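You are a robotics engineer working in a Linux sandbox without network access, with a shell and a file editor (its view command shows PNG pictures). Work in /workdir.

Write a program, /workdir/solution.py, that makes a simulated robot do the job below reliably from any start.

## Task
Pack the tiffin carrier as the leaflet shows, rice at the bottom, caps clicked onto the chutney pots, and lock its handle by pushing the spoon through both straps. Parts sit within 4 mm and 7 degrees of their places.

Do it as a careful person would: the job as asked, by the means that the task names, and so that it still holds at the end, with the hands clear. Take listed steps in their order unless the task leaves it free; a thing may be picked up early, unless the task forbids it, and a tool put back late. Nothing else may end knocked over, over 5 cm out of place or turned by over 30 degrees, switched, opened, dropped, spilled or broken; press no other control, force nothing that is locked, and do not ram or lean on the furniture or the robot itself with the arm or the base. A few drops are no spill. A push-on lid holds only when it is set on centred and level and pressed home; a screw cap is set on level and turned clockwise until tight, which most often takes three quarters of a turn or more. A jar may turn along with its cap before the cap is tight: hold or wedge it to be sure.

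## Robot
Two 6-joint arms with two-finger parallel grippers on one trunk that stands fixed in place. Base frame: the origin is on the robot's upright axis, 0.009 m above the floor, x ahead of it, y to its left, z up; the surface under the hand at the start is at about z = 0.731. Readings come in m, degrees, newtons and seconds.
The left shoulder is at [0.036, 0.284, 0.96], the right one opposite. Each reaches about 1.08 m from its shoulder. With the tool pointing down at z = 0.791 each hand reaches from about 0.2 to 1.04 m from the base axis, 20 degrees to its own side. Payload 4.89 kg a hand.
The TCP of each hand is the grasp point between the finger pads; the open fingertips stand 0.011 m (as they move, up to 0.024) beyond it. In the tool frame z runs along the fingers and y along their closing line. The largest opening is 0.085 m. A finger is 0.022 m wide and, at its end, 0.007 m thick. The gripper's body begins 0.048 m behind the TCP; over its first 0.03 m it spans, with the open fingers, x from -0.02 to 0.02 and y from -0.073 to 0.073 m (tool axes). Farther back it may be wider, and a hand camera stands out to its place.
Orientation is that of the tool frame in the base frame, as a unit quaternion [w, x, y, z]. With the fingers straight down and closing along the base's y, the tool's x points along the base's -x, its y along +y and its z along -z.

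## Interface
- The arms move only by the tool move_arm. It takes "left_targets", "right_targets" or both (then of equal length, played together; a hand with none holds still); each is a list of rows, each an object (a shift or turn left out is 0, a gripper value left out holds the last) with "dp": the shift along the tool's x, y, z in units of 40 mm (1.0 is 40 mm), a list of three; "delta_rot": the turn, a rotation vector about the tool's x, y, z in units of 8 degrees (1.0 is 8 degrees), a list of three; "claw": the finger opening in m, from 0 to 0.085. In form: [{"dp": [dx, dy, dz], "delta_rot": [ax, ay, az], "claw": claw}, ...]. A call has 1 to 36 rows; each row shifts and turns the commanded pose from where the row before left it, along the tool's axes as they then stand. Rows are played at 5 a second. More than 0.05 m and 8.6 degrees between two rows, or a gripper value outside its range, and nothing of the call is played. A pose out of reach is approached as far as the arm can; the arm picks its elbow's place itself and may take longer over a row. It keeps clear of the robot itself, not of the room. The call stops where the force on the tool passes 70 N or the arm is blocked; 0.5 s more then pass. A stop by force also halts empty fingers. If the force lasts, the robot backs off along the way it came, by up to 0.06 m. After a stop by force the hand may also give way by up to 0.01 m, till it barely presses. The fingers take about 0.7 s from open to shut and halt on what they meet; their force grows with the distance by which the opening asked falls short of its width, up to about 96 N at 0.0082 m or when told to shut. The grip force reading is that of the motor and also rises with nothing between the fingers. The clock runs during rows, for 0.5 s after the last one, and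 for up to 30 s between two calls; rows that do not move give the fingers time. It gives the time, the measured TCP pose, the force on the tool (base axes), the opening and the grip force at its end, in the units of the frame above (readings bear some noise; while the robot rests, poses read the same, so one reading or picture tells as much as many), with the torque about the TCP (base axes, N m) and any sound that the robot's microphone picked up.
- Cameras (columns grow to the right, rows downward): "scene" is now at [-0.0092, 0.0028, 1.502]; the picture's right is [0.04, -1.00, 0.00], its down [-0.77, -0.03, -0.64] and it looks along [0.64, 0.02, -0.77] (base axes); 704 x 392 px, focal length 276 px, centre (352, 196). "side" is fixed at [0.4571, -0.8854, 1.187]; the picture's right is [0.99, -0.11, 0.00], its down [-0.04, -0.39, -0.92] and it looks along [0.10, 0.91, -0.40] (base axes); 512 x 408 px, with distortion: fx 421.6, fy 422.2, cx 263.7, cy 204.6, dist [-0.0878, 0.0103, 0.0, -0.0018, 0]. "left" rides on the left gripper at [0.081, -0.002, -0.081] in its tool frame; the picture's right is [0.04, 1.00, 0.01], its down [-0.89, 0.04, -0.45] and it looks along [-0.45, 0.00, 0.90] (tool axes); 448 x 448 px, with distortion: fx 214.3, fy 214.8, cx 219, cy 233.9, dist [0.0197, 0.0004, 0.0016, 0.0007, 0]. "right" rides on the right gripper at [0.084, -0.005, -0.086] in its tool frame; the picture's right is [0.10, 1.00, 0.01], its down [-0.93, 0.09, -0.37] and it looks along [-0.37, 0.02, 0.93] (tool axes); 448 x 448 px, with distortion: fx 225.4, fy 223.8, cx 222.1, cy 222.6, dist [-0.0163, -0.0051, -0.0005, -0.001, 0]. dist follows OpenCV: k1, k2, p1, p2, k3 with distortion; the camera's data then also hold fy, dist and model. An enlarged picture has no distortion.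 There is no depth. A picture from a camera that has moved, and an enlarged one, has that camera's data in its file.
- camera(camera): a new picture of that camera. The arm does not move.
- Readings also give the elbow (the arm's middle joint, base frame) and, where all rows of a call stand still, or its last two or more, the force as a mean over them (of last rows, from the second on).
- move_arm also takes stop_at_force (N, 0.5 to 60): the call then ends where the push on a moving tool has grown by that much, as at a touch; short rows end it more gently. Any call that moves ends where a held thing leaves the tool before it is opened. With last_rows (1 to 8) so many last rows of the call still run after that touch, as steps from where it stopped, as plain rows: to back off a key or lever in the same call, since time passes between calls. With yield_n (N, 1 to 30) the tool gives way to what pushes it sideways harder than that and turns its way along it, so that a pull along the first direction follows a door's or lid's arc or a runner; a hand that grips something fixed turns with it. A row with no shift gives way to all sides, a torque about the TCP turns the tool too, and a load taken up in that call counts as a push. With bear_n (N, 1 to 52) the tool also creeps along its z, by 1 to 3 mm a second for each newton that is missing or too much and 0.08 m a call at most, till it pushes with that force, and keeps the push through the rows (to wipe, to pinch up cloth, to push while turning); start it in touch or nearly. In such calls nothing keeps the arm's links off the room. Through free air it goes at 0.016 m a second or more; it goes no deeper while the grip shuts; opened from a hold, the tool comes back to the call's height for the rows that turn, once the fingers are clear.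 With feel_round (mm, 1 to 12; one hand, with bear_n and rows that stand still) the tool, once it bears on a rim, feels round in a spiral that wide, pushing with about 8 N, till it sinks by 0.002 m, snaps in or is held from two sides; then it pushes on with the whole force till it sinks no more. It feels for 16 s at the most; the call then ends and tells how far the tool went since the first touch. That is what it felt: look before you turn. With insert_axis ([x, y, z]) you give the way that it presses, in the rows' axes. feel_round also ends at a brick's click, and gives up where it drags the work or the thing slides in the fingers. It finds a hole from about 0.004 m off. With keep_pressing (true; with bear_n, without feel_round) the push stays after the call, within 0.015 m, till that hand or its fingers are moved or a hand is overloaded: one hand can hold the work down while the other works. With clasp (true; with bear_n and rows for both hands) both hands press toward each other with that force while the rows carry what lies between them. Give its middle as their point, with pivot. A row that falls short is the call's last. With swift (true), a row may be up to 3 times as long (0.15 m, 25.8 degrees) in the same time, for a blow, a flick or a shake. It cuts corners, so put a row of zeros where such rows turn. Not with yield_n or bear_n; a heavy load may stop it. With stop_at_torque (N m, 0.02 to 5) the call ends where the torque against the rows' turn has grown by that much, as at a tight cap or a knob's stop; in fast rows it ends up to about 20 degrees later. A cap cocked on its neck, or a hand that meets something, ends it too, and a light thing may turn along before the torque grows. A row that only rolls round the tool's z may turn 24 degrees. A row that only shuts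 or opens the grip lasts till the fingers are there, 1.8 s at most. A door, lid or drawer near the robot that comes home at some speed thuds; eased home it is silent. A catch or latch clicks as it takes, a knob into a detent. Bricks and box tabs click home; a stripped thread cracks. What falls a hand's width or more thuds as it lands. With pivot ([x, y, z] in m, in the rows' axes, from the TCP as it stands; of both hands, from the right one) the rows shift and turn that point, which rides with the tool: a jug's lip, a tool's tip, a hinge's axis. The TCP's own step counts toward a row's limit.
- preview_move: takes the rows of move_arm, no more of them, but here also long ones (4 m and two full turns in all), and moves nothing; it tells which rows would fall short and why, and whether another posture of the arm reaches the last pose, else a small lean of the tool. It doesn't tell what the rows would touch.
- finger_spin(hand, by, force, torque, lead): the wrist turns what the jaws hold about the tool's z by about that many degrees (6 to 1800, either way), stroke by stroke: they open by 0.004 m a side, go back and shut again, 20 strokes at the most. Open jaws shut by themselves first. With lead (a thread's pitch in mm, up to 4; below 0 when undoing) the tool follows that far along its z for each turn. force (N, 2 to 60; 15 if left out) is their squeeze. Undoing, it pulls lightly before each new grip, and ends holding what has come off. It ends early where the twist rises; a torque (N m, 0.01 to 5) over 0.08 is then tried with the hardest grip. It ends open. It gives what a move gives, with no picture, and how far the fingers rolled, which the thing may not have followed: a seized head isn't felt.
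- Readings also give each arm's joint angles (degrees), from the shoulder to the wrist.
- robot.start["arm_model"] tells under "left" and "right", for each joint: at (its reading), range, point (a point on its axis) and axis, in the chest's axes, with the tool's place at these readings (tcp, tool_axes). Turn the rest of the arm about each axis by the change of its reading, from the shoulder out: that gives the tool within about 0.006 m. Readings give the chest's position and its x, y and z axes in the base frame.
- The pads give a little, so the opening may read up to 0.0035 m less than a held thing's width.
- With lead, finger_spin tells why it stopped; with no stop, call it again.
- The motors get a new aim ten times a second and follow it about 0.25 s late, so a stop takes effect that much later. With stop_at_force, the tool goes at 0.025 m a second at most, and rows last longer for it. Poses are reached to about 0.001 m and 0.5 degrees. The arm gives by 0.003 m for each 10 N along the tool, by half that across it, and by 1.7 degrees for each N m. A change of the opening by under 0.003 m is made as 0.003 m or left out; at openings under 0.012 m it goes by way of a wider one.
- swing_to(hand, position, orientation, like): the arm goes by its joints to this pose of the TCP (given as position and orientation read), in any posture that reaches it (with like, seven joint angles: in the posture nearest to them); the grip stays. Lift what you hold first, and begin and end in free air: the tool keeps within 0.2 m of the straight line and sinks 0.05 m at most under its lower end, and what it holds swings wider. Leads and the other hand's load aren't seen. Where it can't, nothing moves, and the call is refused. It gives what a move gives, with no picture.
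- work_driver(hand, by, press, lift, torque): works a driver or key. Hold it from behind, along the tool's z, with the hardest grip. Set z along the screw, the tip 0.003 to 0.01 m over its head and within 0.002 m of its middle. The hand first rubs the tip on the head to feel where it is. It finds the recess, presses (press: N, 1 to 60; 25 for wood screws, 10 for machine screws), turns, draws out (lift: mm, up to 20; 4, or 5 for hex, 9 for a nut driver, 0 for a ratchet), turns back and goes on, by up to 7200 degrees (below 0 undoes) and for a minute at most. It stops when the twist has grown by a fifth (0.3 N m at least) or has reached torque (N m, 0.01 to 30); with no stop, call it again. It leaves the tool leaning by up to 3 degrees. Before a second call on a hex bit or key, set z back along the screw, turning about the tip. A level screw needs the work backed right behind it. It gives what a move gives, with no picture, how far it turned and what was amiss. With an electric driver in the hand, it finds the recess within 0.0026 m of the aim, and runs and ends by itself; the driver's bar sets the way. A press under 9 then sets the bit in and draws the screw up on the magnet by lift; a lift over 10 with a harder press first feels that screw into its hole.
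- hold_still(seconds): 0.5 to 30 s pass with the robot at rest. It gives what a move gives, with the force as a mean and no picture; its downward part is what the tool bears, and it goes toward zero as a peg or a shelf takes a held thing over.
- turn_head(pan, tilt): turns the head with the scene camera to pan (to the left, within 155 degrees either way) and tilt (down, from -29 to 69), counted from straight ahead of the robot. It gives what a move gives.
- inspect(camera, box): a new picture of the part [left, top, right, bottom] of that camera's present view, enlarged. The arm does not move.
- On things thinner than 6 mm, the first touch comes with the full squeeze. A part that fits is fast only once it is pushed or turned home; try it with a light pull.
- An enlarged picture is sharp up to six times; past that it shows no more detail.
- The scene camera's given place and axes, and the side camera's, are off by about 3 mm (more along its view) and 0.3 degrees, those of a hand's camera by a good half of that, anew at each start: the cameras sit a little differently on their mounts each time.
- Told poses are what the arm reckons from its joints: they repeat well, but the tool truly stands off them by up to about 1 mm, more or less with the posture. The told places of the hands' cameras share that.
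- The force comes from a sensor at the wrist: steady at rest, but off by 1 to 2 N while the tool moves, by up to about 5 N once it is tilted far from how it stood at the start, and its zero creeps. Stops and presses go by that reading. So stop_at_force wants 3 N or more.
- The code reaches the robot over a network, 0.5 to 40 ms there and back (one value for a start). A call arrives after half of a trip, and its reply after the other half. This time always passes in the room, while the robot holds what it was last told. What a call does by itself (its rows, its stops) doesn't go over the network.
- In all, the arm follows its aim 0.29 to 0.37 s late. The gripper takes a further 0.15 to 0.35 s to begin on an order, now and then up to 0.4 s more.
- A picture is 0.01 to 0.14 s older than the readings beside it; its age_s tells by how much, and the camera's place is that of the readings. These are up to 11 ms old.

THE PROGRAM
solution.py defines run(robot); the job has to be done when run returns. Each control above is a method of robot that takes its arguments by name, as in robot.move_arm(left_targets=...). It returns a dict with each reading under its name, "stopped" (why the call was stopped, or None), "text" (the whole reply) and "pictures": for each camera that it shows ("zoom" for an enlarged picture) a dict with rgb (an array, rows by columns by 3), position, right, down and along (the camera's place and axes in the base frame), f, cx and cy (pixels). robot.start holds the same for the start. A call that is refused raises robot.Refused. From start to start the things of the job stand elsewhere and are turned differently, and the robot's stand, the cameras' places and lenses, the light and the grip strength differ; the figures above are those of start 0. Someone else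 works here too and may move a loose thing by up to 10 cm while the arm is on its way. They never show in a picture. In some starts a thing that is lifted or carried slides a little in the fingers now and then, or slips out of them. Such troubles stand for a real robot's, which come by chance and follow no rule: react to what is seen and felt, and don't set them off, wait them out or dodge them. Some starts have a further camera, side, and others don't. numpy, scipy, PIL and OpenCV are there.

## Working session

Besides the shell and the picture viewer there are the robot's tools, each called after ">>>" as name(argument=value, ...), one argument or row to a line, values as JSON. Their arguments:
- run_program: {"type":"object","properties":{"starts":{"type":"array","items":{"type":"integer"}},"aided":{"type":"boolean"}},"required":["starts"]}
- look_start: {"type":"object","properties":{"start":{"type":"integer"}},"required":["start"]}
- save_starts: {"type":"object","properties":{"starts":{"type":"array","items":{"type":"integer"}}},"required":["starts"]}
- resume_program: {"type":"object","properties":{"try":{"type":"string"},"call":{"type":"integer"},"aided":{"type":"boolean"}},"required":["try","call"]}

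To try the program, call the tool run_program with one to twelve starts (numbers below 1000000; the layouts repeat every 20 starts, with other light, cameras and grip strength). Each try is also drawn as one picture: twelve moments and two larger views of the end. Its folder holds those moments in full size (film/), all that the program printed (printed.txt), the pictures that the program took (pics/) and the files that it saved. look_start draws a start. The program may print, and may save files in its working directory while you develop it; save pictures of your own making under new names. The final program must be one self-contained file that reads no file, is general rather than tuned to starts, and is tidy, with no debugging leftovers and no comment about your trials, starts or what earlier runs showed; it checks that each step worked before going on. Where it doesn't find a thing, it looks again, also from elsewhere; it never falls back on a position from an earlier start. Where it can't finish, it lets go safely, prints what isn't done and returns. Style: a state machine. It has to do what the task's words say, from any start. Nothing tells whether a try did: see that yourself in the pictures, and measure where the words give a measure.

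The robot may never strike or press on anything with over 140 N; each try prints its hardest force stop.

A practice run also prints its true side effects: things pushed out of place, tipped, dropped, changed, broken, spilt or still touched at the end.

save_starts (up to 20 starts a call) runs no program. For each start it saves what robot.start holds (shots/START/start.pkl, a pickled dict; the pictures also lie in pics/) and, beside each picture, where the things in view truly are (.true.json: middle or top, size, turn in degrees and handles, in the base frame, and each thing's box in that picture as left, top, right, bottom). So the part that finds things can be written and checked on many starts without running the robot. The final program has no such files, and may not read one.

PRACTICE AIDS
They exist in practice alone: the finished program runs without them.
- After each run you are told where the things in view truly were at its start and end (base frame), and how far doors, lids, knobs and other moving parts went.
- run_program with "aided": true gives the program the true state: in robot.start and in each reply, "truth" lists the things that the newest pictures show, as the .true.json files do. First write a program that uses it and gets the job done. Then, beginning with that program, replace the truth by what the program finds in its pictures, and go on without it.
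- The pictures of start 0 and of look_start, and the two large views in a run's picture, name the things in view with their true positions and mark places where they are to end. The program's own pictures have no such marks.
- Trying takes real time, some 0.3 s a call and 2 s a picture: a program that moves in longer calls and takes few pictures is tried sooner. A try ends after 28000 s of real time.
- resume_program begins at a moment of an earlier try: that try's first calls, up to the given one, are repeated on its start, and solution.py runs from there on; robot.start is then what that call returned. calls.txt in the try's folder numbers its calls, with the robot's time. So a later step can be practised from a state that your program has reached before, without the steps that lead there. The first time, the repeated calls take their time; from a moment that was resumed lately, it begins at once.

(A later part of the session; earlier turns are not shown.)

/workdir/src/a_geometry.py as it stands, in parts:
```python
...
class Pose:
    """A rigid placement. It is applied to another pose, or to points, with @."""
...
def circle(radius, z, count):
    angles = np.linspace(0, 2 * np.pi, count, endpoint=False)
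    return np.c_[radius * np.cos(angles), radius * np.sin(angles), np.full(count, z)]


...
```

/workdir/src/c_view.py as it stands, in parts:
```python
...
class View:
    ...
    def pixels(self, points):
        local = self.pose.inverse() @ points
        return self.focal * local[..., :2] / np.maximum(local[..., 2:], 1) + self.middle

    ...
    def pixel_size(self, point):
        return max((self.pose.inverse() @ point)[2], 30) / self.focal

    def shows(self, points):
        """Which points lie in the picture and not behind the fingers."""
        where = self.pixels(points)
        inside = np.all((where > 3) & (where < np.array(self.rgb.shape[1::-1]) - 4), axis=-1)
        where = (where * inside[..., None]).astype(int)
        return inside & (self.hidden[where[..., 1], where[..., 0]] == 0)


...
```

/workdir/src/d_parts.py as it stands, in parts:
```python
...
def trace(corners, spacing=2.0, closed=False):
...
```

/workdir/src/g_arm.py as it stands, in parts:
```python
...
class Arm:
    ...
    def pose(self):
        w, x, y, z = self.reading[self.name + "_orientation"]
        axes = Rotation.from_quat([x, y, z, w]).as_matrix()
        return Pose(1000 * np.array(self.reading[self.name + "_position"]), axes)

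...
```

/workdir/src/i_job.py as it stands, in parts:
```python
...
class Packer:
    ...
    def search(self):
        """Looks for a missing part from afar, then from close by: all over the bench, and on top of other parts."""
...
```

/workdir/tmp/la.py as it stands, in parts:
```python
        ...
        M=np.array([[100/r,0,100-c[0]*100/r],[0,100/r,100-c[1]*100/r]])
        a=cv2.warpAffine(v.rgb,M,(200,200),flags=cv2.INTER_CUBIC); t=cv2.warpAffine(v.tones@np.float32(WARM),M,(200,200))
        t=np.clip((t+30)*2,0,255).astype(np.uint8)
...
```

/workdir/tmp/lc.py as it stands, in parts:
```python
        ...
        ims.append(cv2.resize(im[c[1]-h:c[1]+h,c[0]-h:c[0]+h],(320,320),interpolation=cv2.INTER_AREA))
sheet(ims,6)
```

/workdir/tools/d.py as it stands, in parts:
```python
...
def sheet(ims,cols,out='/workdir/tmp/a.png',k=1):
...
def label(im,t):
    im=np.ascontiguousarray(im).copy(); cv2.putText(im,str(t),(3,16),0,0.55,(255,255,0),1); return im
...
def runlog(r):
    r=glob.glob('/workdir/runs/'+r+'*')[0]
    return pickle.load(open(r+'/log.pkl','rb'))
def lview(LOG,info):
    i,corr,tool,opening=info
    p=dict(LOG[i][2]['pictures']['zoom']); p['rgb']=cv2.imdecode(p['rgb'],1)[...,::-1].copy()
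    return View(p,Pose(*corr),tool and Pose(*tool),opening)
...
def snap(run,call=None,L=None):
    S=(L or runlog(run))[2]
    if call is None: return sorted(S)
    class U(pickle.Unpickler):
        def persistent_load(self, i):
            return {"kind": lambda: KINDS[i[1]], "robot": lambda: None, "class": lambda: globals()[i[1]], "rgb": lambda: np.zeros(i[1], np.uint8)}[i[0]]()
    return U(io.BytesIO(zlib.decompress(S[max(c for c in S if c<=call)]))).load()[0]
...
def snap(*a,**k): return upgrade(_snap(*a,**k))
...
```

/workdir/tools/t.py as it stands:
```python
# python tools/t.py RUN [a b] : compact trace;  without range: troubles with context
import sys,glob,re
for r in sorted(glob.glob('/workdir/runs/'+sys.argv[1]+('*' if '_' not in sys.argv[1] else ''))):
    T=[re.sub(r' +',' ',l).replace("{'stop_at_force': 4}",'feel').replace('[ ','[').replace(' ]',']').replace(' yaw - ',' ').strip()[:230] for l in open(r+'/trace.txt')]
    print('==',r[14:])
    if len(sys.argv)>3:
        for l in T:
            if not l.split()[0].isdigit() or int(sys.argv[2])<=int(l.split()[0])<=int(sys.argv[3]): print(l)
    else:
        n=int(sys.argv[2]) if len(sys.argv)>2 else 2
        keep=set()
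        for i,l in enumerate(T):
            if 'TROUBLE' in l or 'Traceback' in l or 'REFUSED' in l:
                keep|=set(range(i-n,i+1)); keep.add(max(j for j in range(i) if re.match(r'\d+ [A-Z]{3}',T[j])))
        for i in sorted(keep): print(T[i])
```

```bash
cd /workdir && python tmp/lg.py idli 0.5 | cut -c1-190 | tail -75
```

```text
0.45 034_start83 [45.3] [[0.5, 0.5, 0.1]] [0.7, 0.2] ok 0
0.47 028_start25 [45.6] [[0.6, 0.6]] [0.2, 0.9] ok 0
0.47 034_start83 [45.3] [[0.9, 0.5]] [0.0, 0.1] ok 0
0.47 034_start86 [45.8] [[0.3, 0.9]] [0.2, 0.5] ok 0
0.47 052_start163 [45.2] [[0.7, 0.5]] [0.2, 1.1, 1.1, 0.8] ok 0
0.47 034_start83 [45.3] [[0.5, 0.8]] [0.1, 0.8] ok 0
0.47 054_start186 [45.9] [[0.5, 0.6]] [0.3, 0.3, 0.3, 0.2] ok 0
0.47 054_start187 [47.5] [[0.5, 0.6]] [0.3, 0.0, 0.7, 0.1] ok 0
0.47 027_start9 [47.5] [[0.9, 0.1, 0.3]] [0.6, 0.5] ok 0
0.47 034_start61 [46.5] [[0.3, 0.2, 0.9]] [0.5, 1.1] ok 0
0.47 049_start142 [44.5] [[0.5, 0.3, 0.5]] [0.6, 0.7, 0.3] ok 0
0.47 054_start188 [45.2] [[0.3, 0.3, 0.6]] [0.7, 0.1, 0.6, 0.7] ok 0
0.48 028_start28 [45.0] [[0.5, 0.3, 0.4]] [0.7, 0.5] ok 0
0.48 028_start29 [47.7, 47.3] [[0.1, 0.1, 0.5], [0.3, 0.5, 0.8]] [0.3, 0.3] ok 0
0.48 054_start187 [47.5] [[0.5, 0.3, 0.4]] [0.7, 0.2, 0.0, 0.8] ok 0
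0.50 034_start89 [47.6, 47.2] [[0.3, 0.2, 0.0], [0.4, 0.4, 0.5]] [0.7, 0.4] ok 0
0.53 062_start118 [44.2, 43.9] [[0.6, 0.2, 0.1], [0.6, 1.0]] [0.0, 0.1, 0.6, 1.0] ok 0
0.60 049_start141 [46.5, 46.1] [[0.4, 0.0, 0.5], [0.7, 0.6]] [0.5, 0.9, 1.3] ok 0
0.60 052_start169 [47.5, 47.2] [[0.3, 0.2, 0.4], [0.9, 0.2]] [0.7, 0.5, 0.2, 0.6] ok 0
0.80 037_start103 [45.0] [[1.0, 0.7]] [0.7, 0.7]  it was set aside for a better 0
0.80 062_start57 [47.2, 46.9] [[0.5, 0.1, 0.0], [0.7, 0.7]] [1.0, 1.5, 1.3, 0.9] ok 1
0.80 037_start103 [45.0] [[1.2]] [0.4, 0.5]  it was set aside for a better 0
0.83 032_start46 [45.7, 45.4] [[0.3, 0.1, 0.3], [0.6, 0.6]] [1.3, 1.6] ok 0
0.83 034_start83 [45.3, 45.0] [[0.0, 0.1, 0.1], [1.0, 0.4]] [1.1, 0.6] ok 0
0.85 062_start34 [47.3, 47.0] [[0.2, 0.1, 0.0], [1.1]] [0.6, 0.9, 1.0, 0.9] ok 0
0.95 051_start160 [44.4, 44.1] [[0.0, 0.0, 0.0], [1.1]] [0.8, 0.9, 1.2, 1.1] ok 0
0.95 055_start206 [45.7, 45.4] [[0.3, 0.3, 0.1], [1.1]] [0.8, 1.0, 1.8, 0.9] ok 0
0.97 052_start162 [44.4, 44.1] [[0.1, 0.1, 0.1], [0.7, 1.0]] [1.2, 0.9, 0.7, 1.7] ok 0
1.00 032_start45 [45.5, 45.2] [[0.2, 0.4, 0.2], [1.2]] [0.8, 1.0] ok 0
1.00 037_start103 [45.0] [[0.9, 1.0]] [1.1, 0.8, 0.6]  it was set aside for a better 0
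1.03 049_start146 [46.0, 45.6] [[0.0, 0.0, 0.0], [0.8, 1.0]] [1.3, 1.0, 0.9] ok 0
1.03 054_start188 [45.2, 44.9] [[0.0, 0.2, 0.4], [0.9, 1.1]] [1.1, 1.5, 1.4, 1.2] ok 0
1.05 037_start103 [45.0] [[1.2]] [0.9, 1.5]  it was set aside for a better 0
1.05 049_start146 [46.0, 45.6] [[0.0, 0.0, 0.1], [1.2]] [0.9, 1.5, 0.6] ok 0
1.10 028_start29 [47.7, 47.3] [[0.8, 0.2, 0.0], [1.5]] [0.7, 1.2] ok 0
1.10 052_start140 [44.7, 44.4] [[0.0, 0.1, 0.1], [1.1]] [1.1, 0.8, 1.4, 1.5] ok 0
1.10 062_start118 [44.2, 43.9] [[0.3, 0.5, 0.0], [1.3]] [0.9, 0.7, 1.5, 1.2] ok 0
1.15 028_start24 [45.9, 45.5] [[0.4, 0.3, 0.1], [1.1]] [1.2, 1.3] ok 0
1.15 034_start60 [44.3, 43.9] [[0.4, 0.0, 0.1], [1.3]] [1.0, 1.3] ok 2
1.17 032_start63 [45.3, 45.0] [[0.1, 0.0, 0.1], [0.9, 1.1]] [1.5, 1.1] ok 0
1.20 054_start188 [45.2, 44.9] [[0.1, 0.3, 0.1], [1.4]] [1.0, 1.0, 1.1, 1.0] ok 0
1.20 062_start57 [47.2, 46.9] [[0.2, 0.7, 0.1], [1.5]] [0.9, 2.2, 1.5, 1.2] ok 1
1.23 049_start146 [46.0, 45.6] [[0.0, 0.1, 0.1], [1.0, 0.9]] [1.8, 1.4, 1.0] ok 0
1.25 052_start169 [47.5, 47.2] [[0.4, 0.4, 0.1], [1.4]] [1.1, 1.4, 1.0, 1.0] ok 0
1.25 055_start202 [44.4, 44.1] [[0.2, 0.0, 0.0], [1.1]] [1.4, 1.3, 1.7, 1.2] ok 1
1.30 027_start9 [47.5, 47.2] [[0.2, 0.4, 0.0], [1.1]] [1.5, 1.1] ok 0
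1.30 037_start103 [45.0] [[1.3]] [1.3, 1.0]  it was set aside for a better 0
1.35 032_start63 [45.3, 45.0] [[0.3, 0.3, 0.1], [1.1]] [1.6, 1.2] ok 0
1.35 037_start103 [45.0] [[1.7]] [1.0, 1.3]  it was set aside for a better 0
1.37 052_start142 [44.3, 44.0] [[0.3, 0.2, 0.2], [1.0, 1.3]] [1.8, 1.3, 0.8, 1.8] ok 1
1.40 032_start41 [46.6, 46.3] [[0.3, 0.3, 0.1], [1.7]] [1.1, 1.6] ok 1
1.40 037_start103 [45.0] [[1.3]] [1.5, 1.7]  it was set aside for a better 0
1.40 049_start143 [45.3, 44.9] [[0.1, 0.5, 0.4], [1.5]] [1.3, 1.6, 1.7] ok 2
1.40 052_start140 [44.7, 44.4] [[0.5, 0.2, 0.3], [1.4]] [1.4, 0.9, 1.4, 1.5] ok 0
1.40 054_start183 [45.3, 44.9] [[0.1, 0.3, 0.2], [1.5]] [1.3, 1.3, 1.2, 0.6] ok 0
1.40 055_start206 [45.7, 45.4] [[0.1, 0.6, 0.2], [1.8]] [1.0, 0.9, 1.3, 0.8] ok 0
1.45 049_start140 [44.6, 44.3] [[0.4, 0.4, 0.1], [1.8]] [1.1, 1.1, 1.5] ok 0
1.45 054_start182 [44.3, 43.9] [[0.6, 0.3, 0.1], [1.3]] [1.6, 1.4, 1.3, 1.3] ok 0
1.50 055_start204 [45.9, 45.5] [[0.2, 0.3, 0.5], [1.4]] [1.6, 1.2, 1.9, 1.7] ok 0
1.55 062_start34 [47.3, 47.0] [[0.2, 0.5, 0.2], [1.2]] [1.9, 1.2, 1.2, 1.4] ok 0
1.55 049_start147 [47.6, 47.3] [[0.2, 0.3, 0.0], [1.6]] [1.5, 2.1, 2.0] ok 0
1.60 049_start148 [45.1, 44.7] [[0.0, 0.1, 0.1], [1.6]] [1.6, 1.4, 1.1] ok 1
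1.65 032_start49 [47.6, 47.2] [[0.2, 0.5, 0.0], [1.7]] [1.6, 0.9] ok 0
1.65 034_start67 [47.4, 47.0] [[0.1, 0.1, 0.3], [1.5]] [1.8, 2.1] ok 0
1.65 037_start103 [45.0, 44.7] [[0.3, 0.3, 0.3], [1.7]] [1.6, 1.9]  it was set aside for a better 0
1.65 049_start104 [45.8, 45.4] [[0.1, 0.5, 0.0], [1.7]] [1.6, 1.5, 1.8] ok 0
1.65 049_start142 [44.5, 44.1] [[0.4, 0.1, 0.3], [1.8]] [1.5, 1.3, 1.4] ok 0
1.70 037_start103 [45.0, 44.7] [[0.4, 0.1, 0.0], [2.3]] [1.1, 1.4]  it was set aside for a better 0
1.75 034_start66 [45.8, 45.5] [[0.4, 0.1, 0.1], [1.7]] [1.8, 1.7] ok 0
1.85 034_start82 [44.4, 44.1] [[0.7, 0.3, 0.0], [1.9]] [1.8, 1.4] ok 0
1.90 032_start40 [44.5, 44.1] [[0.0, 0.2, 0.6], [2.1]] [1.7, 1.4] ok 0
2.00 051_start161 [46.4, 46.1] [[0.4, 0.3, 0.2], [1.8]] [2.2, 1.7, 1.3, 1.7] ok 0
2.85 028_start26 [45.9, 45.5] [[0.0, 0.3, 0.4], [3.2]] [2.5, 2.5] ok 0
407 [0.43333333 0.475      0.66666667 0.96666667 1.31666667 1.65
 1.85       3.        ]
```

```bash
cd /workdir && grep -n "TAKE pot 2" runs/062_start113/trace.txt; python tools/t.py 062_start113 355 440 | cut -c1-200 | tail -32
```

```text
321: 355 TAKE pot 2 left
== 062_start113
355 #84 look pot q 0.90 [563.2 278.6 748.1] d [0.2 -0. -0.5] yaw 0.0 tilt 0.0 | err [0.2 -0.4 -0.4] tilt* 0
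355 PLAN pot 2
355 cost 0.28 [563.2 278.6 783.3] yaw 135 pitch -0.0 roll 0.0 way [0. 0. 45.] cpu 0.3
355 TAKE pot 2 left
358 #85 take pot q 0.98 [563.2 278.3 749.] d [0. -0.3 0.9] yaw 0.0 tilt 0.0 | err [0.2 -0.7 0.5] tilt* 0
359 l feel [563.4 278.3 815.] F [0.8, -0.2, 0.1] w 52.8 g 0.1
360 l feel [563.6 278.2 784.] F [0.2, -1.1, 0.2] w 52.8 g 0.0
361 l claw 44.0 [563.6 278.2 784.] F [0.4, -0.8, 0.1] w 43.5 g 0.1
362 l claw 40.5 [563.6 278.2 784.1] F [0.3, -0.5, 0.3] w 42.8 g 16.6
363 l {'stop_at_force': 5} [563.1 278.3 827.5] F [0.9, -0.4, -0.6] w 42.8 g 16.6
364 #86 measure_load pot q 0.92 [562.8 278.4 792.3] d [-0. -0.1 -0.1] yaw -0.2 tilt 0.4 | err [-0.1 -0.6 0.8] tilt* 0
365 AIM pot 2
366 l [695.3 0.5 990.8] F [0.6, -0.6, -0.5] w 40.1 g 0.0 stopped in row 17 (left hand): the held thing left the tool; the commanded pose is now the measured one ['heard: thud']
366 !! TROUBLE it slipped
366 cost 0.28 [603.3 -74.8 876.2] yaw -5 pitch 0.5 roll 0.0 way [0. 0. 49.7] cpu 0.0
366 RECOVER pot 2
367 #87 measure_load pot q 0.27 [696.5 0.9 956.] d [1.1 0.1 0.4] yaw -127.1 tilt 0.3 | err [30.5 79.8 114.5] tilt* 0
368 l [694.8 0.3 990.9] F [1.2, -0.3, -0.9] w 40.1 g 0.1
369 l [694.8 0.3 990.9] F [1.0, -0.1, -0.7] w 40.1 g 0.1
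370 l [694.8 0.3 990.9] F [1.4, 0.0, -0.9] w 40.1 g 0.2
371 l claw 46.2 [694.8 0.3 990.9] F [1.6, 0.2, -1.0] w 46.0 g 0.1
371 LOOK pot 2 left
375 #88 look pot q 0.02 [698.3 -19.2 673.6] d [3.5 -19.8 -75.4] yaw -127.1 tilt 0.0 | err [87.3 -61.2 -74.9] tilt* 180
375 !! TROUBLE it isn't where it was last seen
375 RECOVER pot 2
375 SEARCH pot 2
413 !! TROUBLE it is nowhere to be seen
413 parts 7
413 RECOVER pot 2
413 SEARCH pot 2
```

```bash
cd /workdir && cat > tmp/sl.py <<'EOF'
import re,glob,sys,numpy as np
n=0;ns=0
for r in sorted(glob.glob('runs/0[2-9]*/trace.txt')):
    if int(r[5:8]) not in (27,28,32,34,49,51,52,54,55,62) and int(r[5:8])<63: continue
    L=open(r).read().split('\n'); T={int(l.split()[0]):float(l.split()[1]) for l in open(r[:-9]+'calls.txt') if l.split()[0].isdigit()}
    n+=1;any_=0;k=0
    for i,l in enumerate(L):
        m=re.match(r' *(\d+) ([A-Z_]{3,}) (.*)',l)
        if m: st=m[2];name=m[3]
        if "'stop_at_force': 5" in l or "'stop_at_force': 9" in l:
            c=int(l.split()[0]); t0=T[c-1]; p0=np.array(re.search(r'\[(.*?)\]',l)[1].split(),float); k+=1
        if 'left the tool' in l or 'thud' in l:
            c=int(l.split()[0]); p=np.array(re.search(r'\[(.*?)\]',l)[1].split(),float)
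            print(r[5:-10],st,name,'t %.1f..%.1f'%(T[c-1]-t0,T[c]-t0),'dz %.0f dxy %.0f'%(p[2]-p0[2]+45,np.hypot(*(p-p0)[:2])),'thud' in l,'left the tool' in l); any_=1
    ns+=any_
print(n,ns)
EOF
python tmp/sl.py
```

```text
027_start2 TAKE rice tin left t 0.0..2.6 dz 45 dxy 0 False True
027_start2 TAKE quartered tin right t 2.9..4.4 dz 137 dxy 0 False True
027_start5 PRESS cap 1  t 51.5..52.6 dz 141 dxy 378 False True
027_start9 TAKE pot 1 right t 2.6..4.7 dz 203 dxy 0 True True
027_start9 PRESS cap 1  t 52.4..53.4 dz 162 dxy 328 False True
027_start9 PLACE handle  t 109.3..110.4 dz 203 dxy 161 True False
027_start9 CHECK handle  t 110.4..112.6 dz 253 dxy 95 True False
028_start26 TAKE spoon right t 0.0..1.5 dz 45 dxy 0 False True
028_start29 AIM cap 1  t 5.1..8.2 dz 224 dxy 342 True True
028_start43 TAKE pot 2 left t 2.7..4.8 dz 192 dxy 0 True True
028_start43 TAKE spoon right t 0.0..2.5 dz 45 dxy 0 False True
028_start43 TAKE spoon right t 3.0..5.3 dz 226 dxy 1 True True
032_start41 TAKE pot 2 left t 0.0..1.1 dz 45 dxy 0 False True
032_start41 TAKE pot 2 left t 53.7..56.0 dz 30 dxy 1 False True
032_start41 TAKE pot 2 left t 0.0..1.3 dz 45 dxy 0 False True
032_start62 TAKE spoon right t 2.7..4.4 dz 156 dxy 1 False True
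034_start60 AIM pot 2  t 5.0..8.0 dz 210 dxy 322 True True
034_start60 TAKE handle right t 0.0..1.9 dz 45 dxy 0 False True
034_start68 AIM lid  t 5.0..6.8 dz 208 dxy 171 True True
049_start143 TAKE lid right t 2.6..4.2 dz 143 dxy 1 False True
049_start143 TAKE handle right t 2.7..4.2 dz 147 dxy 0 False True
049_start148 TAKE pot 1 right t 0.0..2.1 dz 45 dxy 0 False True
049_start149 TAKE quartered tin right t 0.0..2.7 dz 45 dxy 0 False True
052_start142 TAKE handle right t 2.9..4.4 dz 120 dxy 1 False True
052_start164 TAKE rice tin left t 0.0..2.5 dz 45 dxy 0 False True
052_start164 TAKE rice tin left t 0.0..2.5 dz 45 dxy 0 False True
054_start189 TAKE pot 2 left t 0.0..2.7 dz 45 dxy 0 False True
054_start189 AIM cap 2  t 4.9..7.4 dz 207 dxy 250 True True
055_start202 TAKE pot 2 right t 0.0..1.8 dz 45 dxy 0 False True
055_start205 TAKE pot 2 right t 2.7..4.8 dz 196 dxy 0 True True
055_start205 TAKE pot 2 right t 0.0..2.3 dz 45 dxy 0 False True
062_start113 AIM pot 2  t 5.0..8.9 dz 208 dxy 308 True True
062_start116 TAKE pot 1 right t 2.9..4.3 dz 115 dxy 0 False True
062_start38 TAKE handle right t 2.6..4.5 dz 160 dxy 1 False True
062_start38 TAKE spoon right t 2.6..5.4 dz 244 dxy 2 True True
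062_start57 SET_ASIDE laddu 2  t 5.3..11.0 dz 211 dxy 236 True False
062_start57 AIM laddu 2  t 5.1..8.7 dz 223 dxy 325 True False
100 22
```

```bash
cd /workdir && cat > tmp/up.py <<'EOF'
exec(open('/workdir/tools/d.py').read())
def pics(run,a,b,name,pred):
    L=runlog(run); P=snap(run,a,L); out=[]
    for i in range(a,b):
        n,kw,r=L[0][i]
        if n!='inspect': continue
        ts=[t for t in r.get('truth') or [] if name in t['name'] and pred(t)]
        if not ts: continue
        cam=kw['camera']; arm={'left':P.arms[0],'right':P.arms[1]}.get(cam)
        if arm: arm.reading=r
        corr=arm.camera.correction if arm else Pose()
        v=lview(L[0],(i,(corr.p,corr.axes),arm and (arm.pose.p,arm.pose.axes),arm and arm.opening))
        out.append((i,cam,v,ts[0]))
    return P,out
if __name__=='__main__':
    ims=[]
    for run,a,b in (('062_start113',371,413),):
        P,out=pics(run,a,b,'chutney',lambda t:t['tilt']>40)
        for i,cam,v,t in out:
            print(i,cam,t['centre'],t['tilt'],t['yaw'])
            u=v.pixels(1000*np.array(t['centre'])); h=60/v.pixel_size(1000*np.array(t['centre']))
            ims.append(label(cv2.resize(cv2.getRectSubPix(v.rgb,(int(2*h),int(2*h)),tuple(map(float,u))),(260,260),interpolation=cv2.INTER_CUBIC),'%d %s'%(i,cam)))
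    for run in ('035_start104','035_start105'):
        P,out=pics(run,150,420,'chutney',lambda t:t['tilt']>40)
        for i,cam,v,t in out[:5]:
            print(run,i,cam,t['centre'],t['tilt'],t['yaw'])
            u=v.pixels(1000*np.array(t['centre'])); h=60/v.pixel_size(1000*np.array(t['centre']))
            ims.append(label(cv2.resize(cv2.getRectSubPix(v.rgb,(int(2*h),int(2*h)),tuple(map(float,u))),(260,260),interpolation=cv2.INTER_CUBIC),'%d %s'%(i,cam)))
    sheet(ims,5)
EOF
python tmp/up.py
```

```text
Traceback (most recent call last):
  File "/workdir/tmp/up.py", line 18, in <module>
    P,out=pics(run,a,b,'chutney',lambda t:t['tilt']>40)
          ~~~~^^^^^^^^^^^^^^^^^^^^^^^^^^^^^^^^^^^^^^^^^
  File "/workdir/tmp/up.py", line 12, in pics
    v=lview(L[0],(i,(corr.p,corr.axes),arm and (arm.pose.p,arm.pose.axes),arm and arm.opening))
                                                ^^^^^^^^
  File "/workdir/src/g_arm.py", line 41, in pose
    w, x, y, z = self.reading[self.name + "_orientation"]
                 ~~~~~~~~~~~~^^^^^^^^^^^^^^^^^^^^^^^^^^^^
KeyError: 'left_orientation'
```

View /workdir/tmp/a.png

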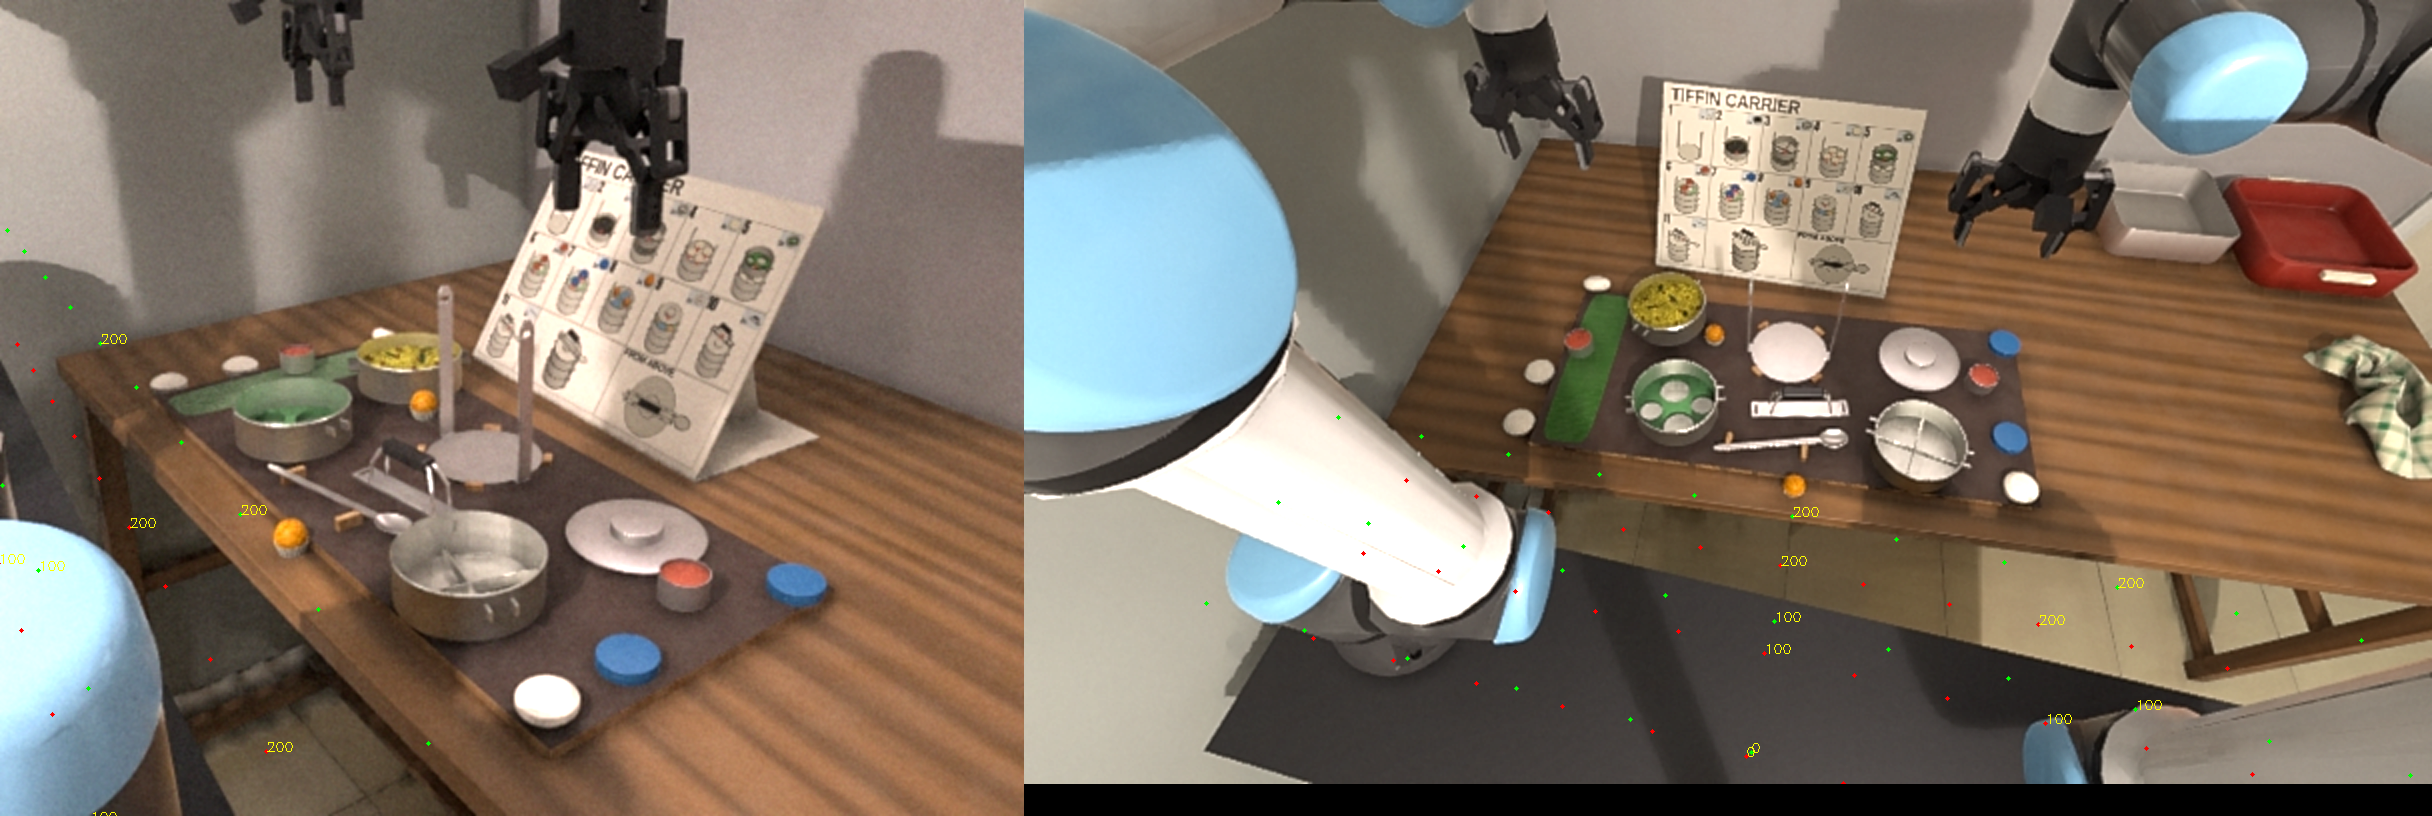

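```bash
cd /workdir && python - <<'EOF'
s=open('tmp/up.py').read()
s=s.replace("        if arm: arm.reading=r\n","        if arm: arm.reading=[x[2] for x in L[0][:i] if 'left_orientation' in x[2]][-1]\n")
open('tmp/up.py','w').write(s)
EOF
python tmp/up.py
```

```text
373 left [0.611, 0.042, 0.762] 180 -160.0
375 left [0.611, 0.042, 0.762] 180 -160.0
377 scene [0.611, 0.042, 0.762] 180 -160.0
378 scene [0.611, 0.042, 0.762] 180 -160.0
379 scene [0.611, 0.042, 0.762] 180 -160.0
380 scene [0.611, 0.042, 0.762] 180 -160.0
381 scene [0.611, 0.042, 0.762] 180 -160.0
382 scene [0.611, 0.042, 0.762] 180 -160.0
384 left [0.611, 0.042, 0.762] 180 -160.0
386 left [0.611, 0.042, 0.762] 180 -160.0
388 left [0.611, 0.042, 0.762] 180 -160.0
390 left [0.611, 0.042, 0.762] 180 -160.0
392 left [0.611, 0.042, 0.762] 180 -160.0
394 left [0.611, 0.042, 0.762] 180 -160.0
397 right [0.611, 0.042, 0.762] 180 -160.0
399 right [0.611, 0.042, 0.762] 180 -160.0
401 right [0.611, 0.042, 0.762] 180 -160.0
403 right [0.611, 0.042, 0.762] 180 -160.0
405 right [0.611, 0.042, 0.762] 180 -160.0
407 right [0.611, 0.042, 0.762] 180 -160.0
410 left [0.611, 0.042, 0.762] 180 -160.0
035_start104 224 right [0.585, -0.084, 0.775] 93 42.0
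035_start104 230 right [0.585, -0.084, 0.775] 93 42.0
035_start104 232 right [0.585, -0.084, 0.775] 93 42.0
035_start104 235 right [0.585, -0.084, 0.775] 93 42.0
035_start104 241 right [0.585, -0.084, 0.775] 93 42.0
035_start105 254 right [0.553, -0.19, 0.769] 90 105.0
035_start105 266 left [0.553, -0.19, 0.769] 90 105.0
035_start105 268 left [0.553, -0.19, 0.769] 90 105.0
035_start105 270 scene [0.553, -0.19, 0.769] 90 105.0
035_start105 271 scene [0.553, -0.19, 0.769] 90 105.0
```

View /workdir/tmp/a.png

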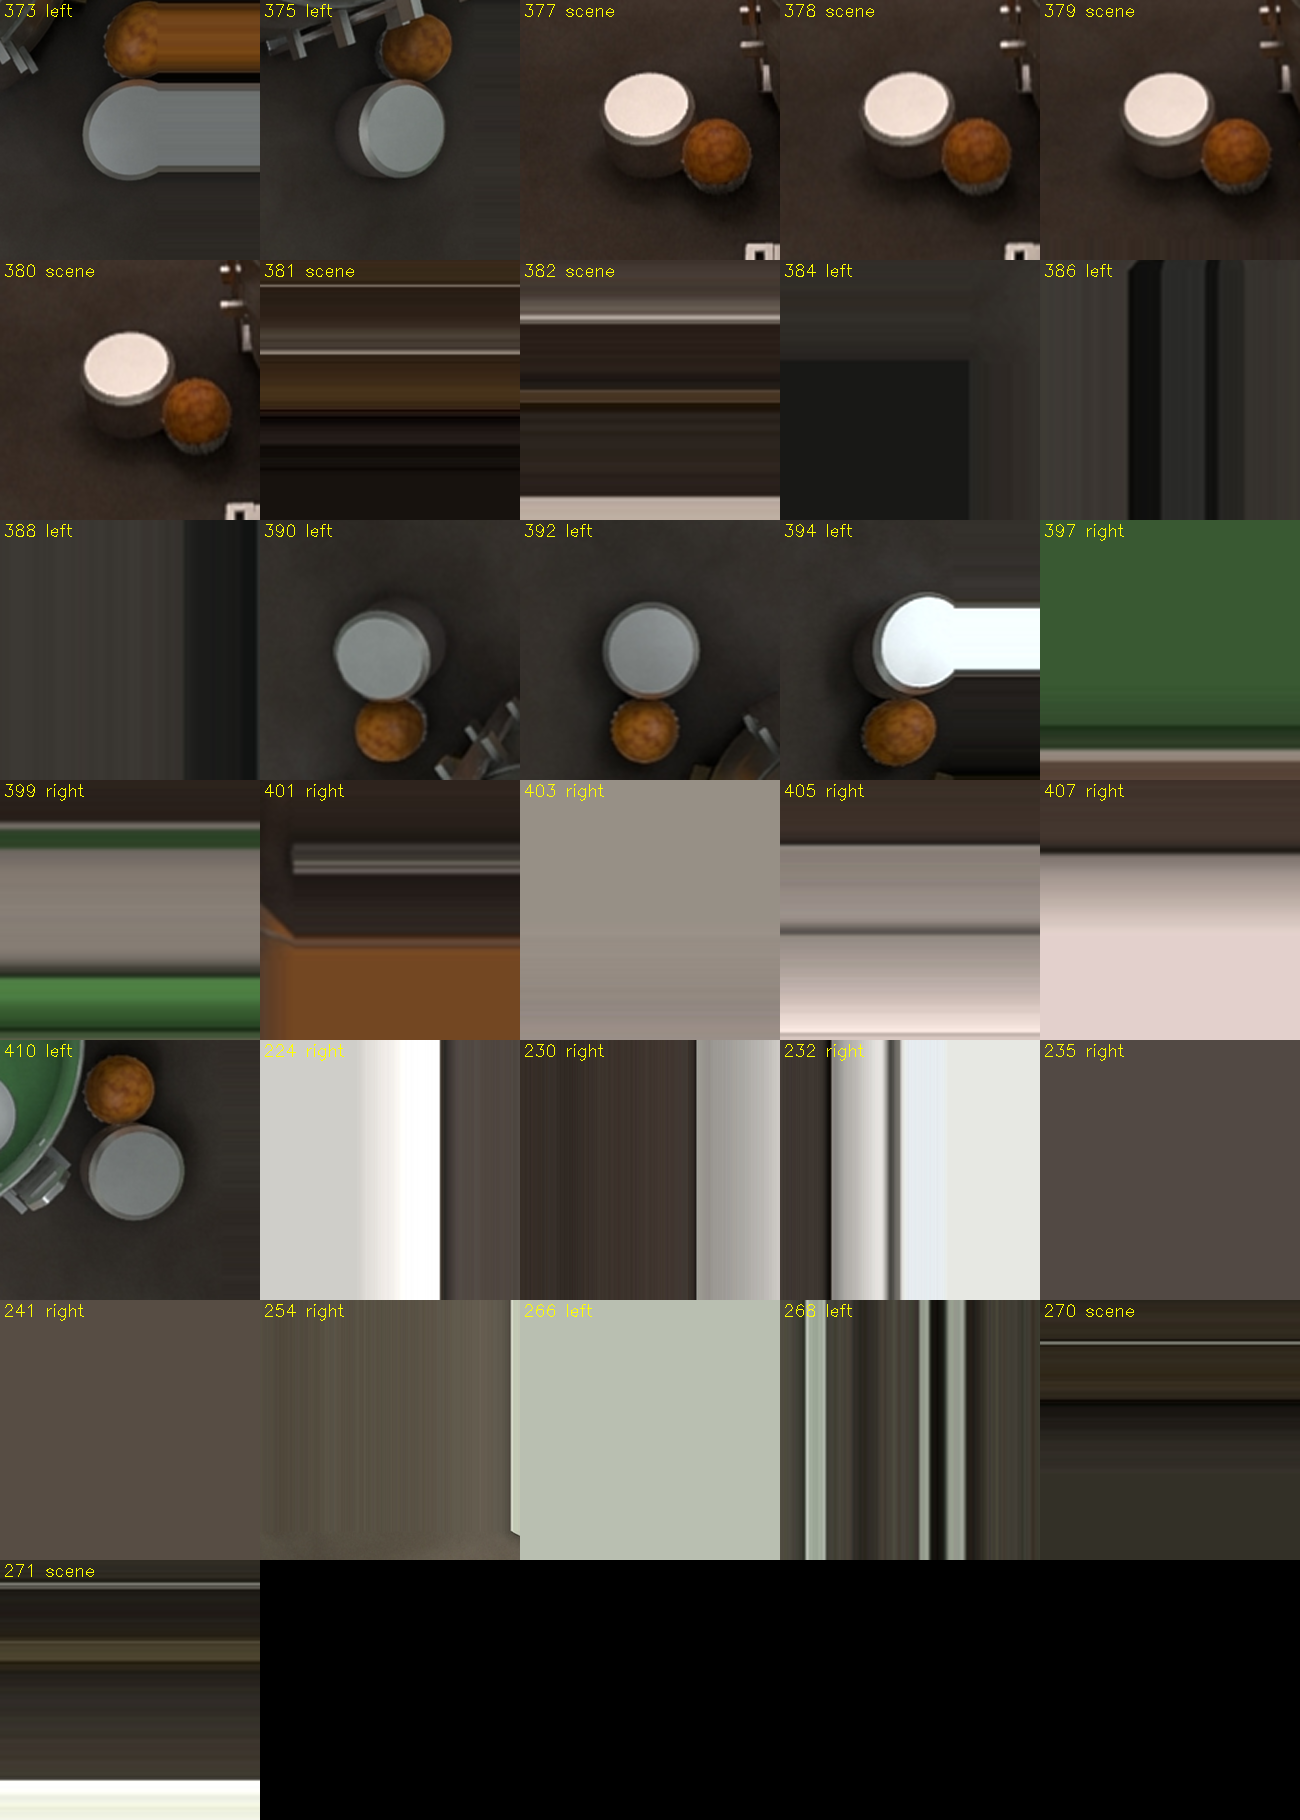

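```bash
cd /workdir && python - <<'EOF'
s=open('tmp/up.py').read()
s=s.replace("        out.append((i,cam,v,ts[0]))\n","        if v.shows(1000*np.array(ts[0]['centre'])+circle(25,0,8)).all(): out.append((i,cam,v,ts[0]))\n")
s=s.replace("(('062_start113',371,413),)","()").replace("out[:5]","out[:8]").replace("sheet(ims,5)","sheet(ims,6)").replace("(260,260)","(200,200)").replace("h=60/","h=45/")
open('tmp/up.py','w').write(s)
EOF
python tmp/up.py
```

```text
035_start104 261 right [0.585, -0.084, 0.775] 93 42.0
035_start104 263 right [0.585, -0.084, 0.775] 93 42.0
035_start104 265 right [0.585, -0.084, 0.775] 93 42.0
035_start104 270 scene [0.585, -0.084, 0.775] 93 42.0
035_start104 271 scene [0.585, -0.084, 0.775] 93 42.0
035_start104 272 scene [0.585, -0.084, 0.775] 93 42.0
035_start104 298 right [0.585, -0.084, 0.775] 93 42.0
035_start104 300 right [0.585, -0.084, 0.775] 93 42.0
035_start105 273 scene [0.553, -0.19, 0.769] 90 105.0
035_start105 275 scene [0.553, -0.19, 0.769] 90 105.0
035_start105 292 right [0.553, -0.19, 0.769] 90 105.0
035_start105 294 right [0.553, -0.19, 0.769] 90 105.0
035_start105 305 scene [0.553, -0.19, 0.769] 90 105.0
035_start105 307 scene [0.553, -0.19, 0.769] 90 105.0
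035_start105 325 right [0.553, -0.19, 0.769] 90 105.0
035_start105 327 right [0.553, -0.19, 0.769] 90 105.0
```

View /workdir/tmp/a.png

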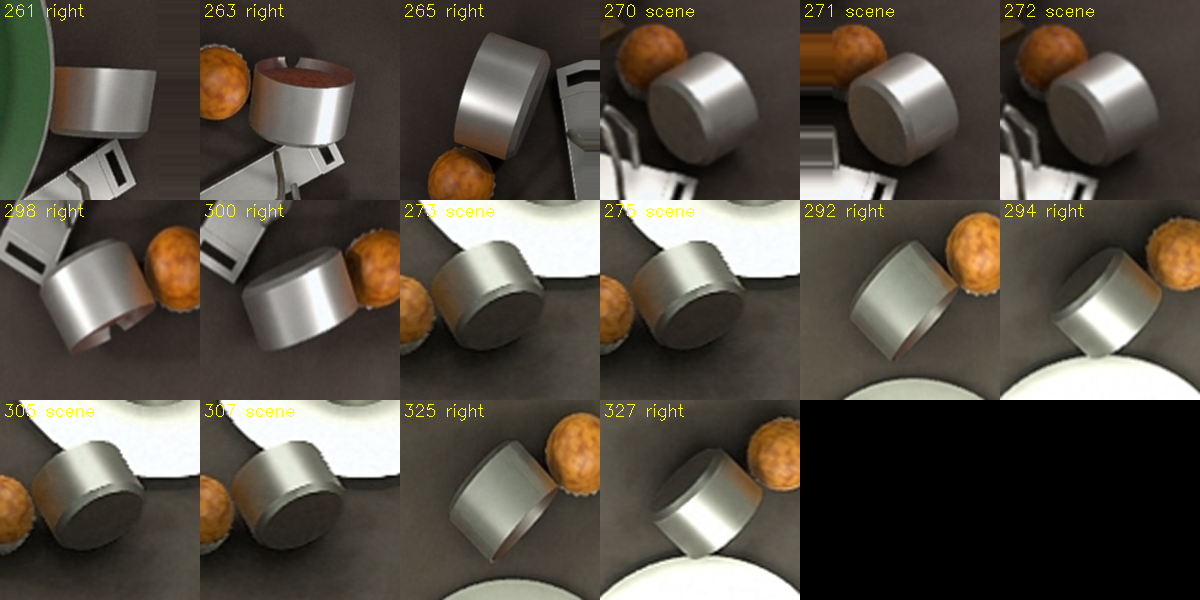

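```bash
cd /workdir
cat tools/ed.py; python tools/t.py 062_start12 14 | cut -c1-170 | grep -v "^[0-9]* [lr] \[" | head -60; grep -n "idli 3\|idli 4" runs/062_start12/trace.txt
```

```text
def sub(f,*pairs):
    import glob
    f=glob.glob('/workdir/src/'+f+'*')[0] if '/' not in f else f
    s=open(f).read()
    for a,b in zip(pairs[::2],pairs[1::2]):
        assert s.count(a)==1,(s.count(a),a)
        s=s.replace(a,b)
    open(f,'w').write(s)
def block(f,start,end,new):
    import glob
    f=glob.glob('/workdir/src/'+f+'*')[0] if '/' not in f else f
    s=open(f).read(); assert s.count(start)==1,(s.count(start),start)
    i=s.index(start); j=s.index(end,i+1) if end else len(s)
    open(f,'w').write(s[:i]+new+s[j:])
== 062_start12
213 TAKE idli 3 left
247 l claw 47.1 [378.3 389.7 797.9] F [0.2, -0.1, 1.0] w 48.1 g 0.1
248 l claw 43.9 [378.3 389.7 797.8] F [0.1, -0.3, 0.5] w 44.1 g 0.1
251 l claw 46.8 [378.3 389.7 797.9] F [-0.1, -0.2, 1.0] w 46.7 g 0.1
252 l claw 43.6 [378.3 389.7 797.9] F [-0.1, -0.4, 0.6] w 44.1 g 0.0
255 l claw 46.4 [378.3 389.7 797.9] F [-0.2, -0.5, 0.6] w 46.7 g 0.0
256 l claw 43.2 [378.3 389.7 797.9] F [-0.3, -0.4, 0.8] w 42.8 g 0.2
259 l claw 57.9 [378.3 389.7 797.9] F [0.0, -0.4, 1.0] w 58.0 g 0.0
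259 !! TROUBLE the fingers didn't get hold of it
300 TAKE idli 4 left
334 l claw 47.1 [379. 393.6 789.5] F [-0.8, -0.2, 0.5] w 46.7 g 0.1
335 l claw 43.9 [379. 393.6 789.5] F [-0.6, -0.3, 0.8] w 44.1 g 0.0
338 l claw 46.8 [379. 393.5 789.5] F [-0.5, 0.1, 0.7] w 46.7 g 0.1
339 l claw 43.6 [379. 393.5 789.6] F [-0.8, 0.0, 0.9] w 44.1 g 0.0
342 l claw 46.4 [379. 393.6 789.5] F [-0.8, 0.2, 0.7] w 46.7 g 0.0
343 l claw 43.2 [379. 393.6 789.6] F [-0.5, -0.1, 0.9] w 42.8 g 0.1
346 l claw 57.9 [379. 393.6 789.5] F [-0.4, -0.2, 0.6] w 58.0 g 0.0
346 !! TROUBLE the fingers didn't get hold of it
178: 209 LOOK idli 3 left
180: 213 PLAN idli 3 
182: 213 TAKE idli 3 left
228: 259 RECOVER idli 3 
229: 262 LOOK idli 3 left
231: 266 PLAN idli 3 
233: 266 TAKE idli 3 left
242: 277 AIM idli 3 
247: 282 PLACE idli 3 
253: 292 CHECK idli 3 
257: 296 LOOK idli 4 left
259: 300 PLAN idli 4 
261: 300 TAKE idli 4 left
307: 346 RECOVER idli 4 
308: 349 LOOK idli 4 left
310: 353 PLAN idli 4 
312: 353 TAKE idli 4 left
320: 363 AIM idli 4 
325: 368 PLACE idli 4 
331: 378 CHECK idli 4 
```

```bash
cd /workdir && (python tools/t.py 062_start12 209 224;python tools/t.py 062_start12 262 277;python tools/t.py 062_start12 296 311; python tools/t.py 062_start12 349 363) | cut -c1-190 | grep -v "^[0-9]* [lr] \["
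```

```text
== 062_start12
209 #39 remeasure quartered tin q 0.69 [643.9 40.2 803.4] d [0. 0.2 -0.4] yaw 93.6 tilt 0.0 | err [-0.1 0.2 -1.1] yaw -0.4 tilt* 0
209 #40 remeasure straps q 0.79 [643.4 38.2 756.5] d [-0.5 0.6 0.] yaw 92.8 tilt 0.0
209 #41 check idli q 0.79 [669.8 69.2 808.1] d [0.9 1.5 0.] yaw 48.6 tilt 0.0 | err [-0.2 0.2 -0.9] tilt* 0
209 LOOK idli 3 left
213 #42 look idli q 0.88 [387.6 394. 752.5] d [8.6 3.8 -4.1] yaw 11.7 tilt 32.5 | err [-0.3 -0.3 -0.3] tilt* 33
213 PLAN idli 3
213 cost 1.74 [377.8 390.2 776.5] yaw -30 pitch -4.8 roll 18.6 way [0. 0. 45.] cpu 1.8
213 TAKE idli 3 left
216 #43 take idli q 0.94 [387.5 393.4 753.1] d [-0.1 -0.6 0.6] yaw 11.7 tilt 32.5 | err [-0.4 -0.9 0.4] tilt* 33
217 l feel [378.2 389.8 808.1] F [-0.4, 0.2, 0.8] w 58.0 g 0.0
218 l feel [378.3 389.7 797.9] F [-0.1, -0.4, 1.0] w 58.0 g 0.0
219 l claw 49.6 [378.3 389.7 797.9] F [-0.1, -0.3, 1.1] w 50.0 g 0.1
220 l claw 46.4 [378.3 389.7 797.9] F [-0.2, -0.3, 0.9] w 46.7 g 0.1
223 l claw 49.2 [378.3 389.7 797.9] F [0.0, 0.0, 0.8] w 50.0 g 0.1
224 l claw 46.0 [378.3 389.7 797.8] F [0.0, -0.2, 1.1] w 46.0 g 0.0
== 062_start12
262 LOOK idli 3 left
266 #44 look idli q 0.92 [600.9 441.1 747.9] d [-0.1 -0.1 -0.] yaw 8.8 tilt 17.4 | err [-0.4 0.4 0.4] tilt* 19
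266 PLAN idli 3
266 cost 1.77 [600.7 445.9 772.5] yaw -81 pitch -5.4 roll -1.1 way [0. 0. 45.] cpu 2.6
266 TAKE idli 3 left
269 #45 take idli q 0.85 [600.9 441.1 748.9] d [-0. -0. 0.9] yaw 8.8 tilt 17.4 | err [-0.4 0.3 1.4] tilt* 19
270 l feel [601.2 446.2 804.5] F [-0.5, 0.1, 0.5] w 58.0 g 0.1
271 l feel [601.2 445.9 773.2] F [-0.3, 0.6, 0.5] w 58.0 g 0.0
272 l claw 49.6 [601.3 445.9 773.2] F [-0.2, 0.6, 0.4] w 50.0 g 0.0
273 l claw 46.4 [601.3 445.9 773.2] F [0.1, 0.9, 0.4] w 47.1 g 0.6
275 l {'stop_at_force': 5} [601. 445.8 817.4] F [-0.6, 0.1, -0.4] w 47.1 g 0.5
276 #46 measure_load idli q 0.92 [600.9 441.5 792.9] d [-0.4 0.4 -0.2] yaw 9.0 tilt 17.4 | err [-0.4 0.7 1.4] tilt* 19
277 AIM idli 3
== 062_start12
296 #51 remeasure quartered tin q 0.67 [644.1 40. 803.9] d [0. 0.2 -0.] yaw 93.6 tilt 0.0 | err [0.1 -0. -0.6] yaw -0.4 tilt* 0
296 #52 remeasure straps q 0.86 [644.1 37.4 756.5] d [0.1 0.2 0.] yaw 92.8 tilt 0.0
296 #53 check idli q 0.75 [615. 65. 808.6] d [-0.5 0.8 0.] yaw 138.6 tilt 0.0 | err [0. 1. -0.4] tilt* 0
296 LOOK idli 4 left
300 #54 look idli q 0.85 [387.7 394. 751.9] d [0.2 0.7 -1.2] yaw 10.8 tilt 33.1 | err [-0.3 -0.3 -0.9] tilt* 33
300 PLAN idli 4
300 cost 2.01 [378.3 394.3 776.4] yaw 10 pitch -10.8 roll -4.2 way [0. 0. 45.] cpu 2.3
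300 TAKE idli 4 left
303 #55 take idli q 0.95 [388.1 393.9 753.4] d [0.4 -0.2 1.5] yaw 10.8 tilt 33.1 | err [0.1 -0.4 0.6] tilt* 33
304 l feel [379. 393.6 809.4] F [-0.1, 0.4, 1.0] w 58.0 g 0.1
305 l feel [378.9 393.5 789.5] F [-0.5, 0.0, 1.0] w 58.0 g 0.1
306 l claw 49.6 [379. 393.6 789.6] F [-0.7, -0.1, 0.6] w 50.0 g 0.1
307 l claw 46.4 [379. 393.6 789.5] F [-0.6, 0.1, 0.5] w 46.0 g 0.1
310 l claw 49.2 [379. 393.5 789.5] F [-0.5, 0.2, 0.6] w 48.8 g 0.0
311 l claw 46.0 [379. 393.5 789.5] F [-0.5, 0.0, 0.7] w 46.0 g 0.0
== 062_start12
349 LOOK idli 4 left
353 #56 look idli q 0.94 [386.6 393.2 752.4] d [-1.5 -0.7 -1.] yaw 17.8 tilt 30.8 | err [0. -0.3 0.8] tilt* 32
353 PLAN idli 4
353 cost 1.90 [378.2 391. 777.1] yaw -11 pitch -7.7 roll 8.3 way [0. 0. 45.] cpu 2.1
353 TAKE idli 4 left
356 #57 take idli q 0.96 [386.5 392.6 752.7] d [-0.2 -0.5 0.3] yaw 17.8 tilt 30.8 | err [-0.2 -0.8 1.2] tilt* 32
357 l feel [378.3 390.1 809.] F [0.0, -0.1, 0.9] w 58.0 g 0.1
358 l feel [377.6 390. 777.6] F [-0.5, 0.3, 1.0] w 58.0 g 0.2
359 l claw 49.6 [377.6 390. 777.6] F [-0.7, 0.3, 0.8] w 50.0 g 0.1
360 l claw 46.4 [377.6 390. 777.7] F [-0.4, 0.6, 0.9] w 46.7 g 1.8
361 l {'stop_at_force': 5} [378.2 390.9 822.1] F [-0.5, 0.4, -0.1] w 46.7 g 1.9
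362 #58 measure_load idli q 0.91 [386.8 392.9 797.] d [-0.1 -0.2 -0.1] yaw 17.9 tilt 30.8 | err [-0.8 -0.5 0.4] tilt* 31
363 AIM idli 4
```

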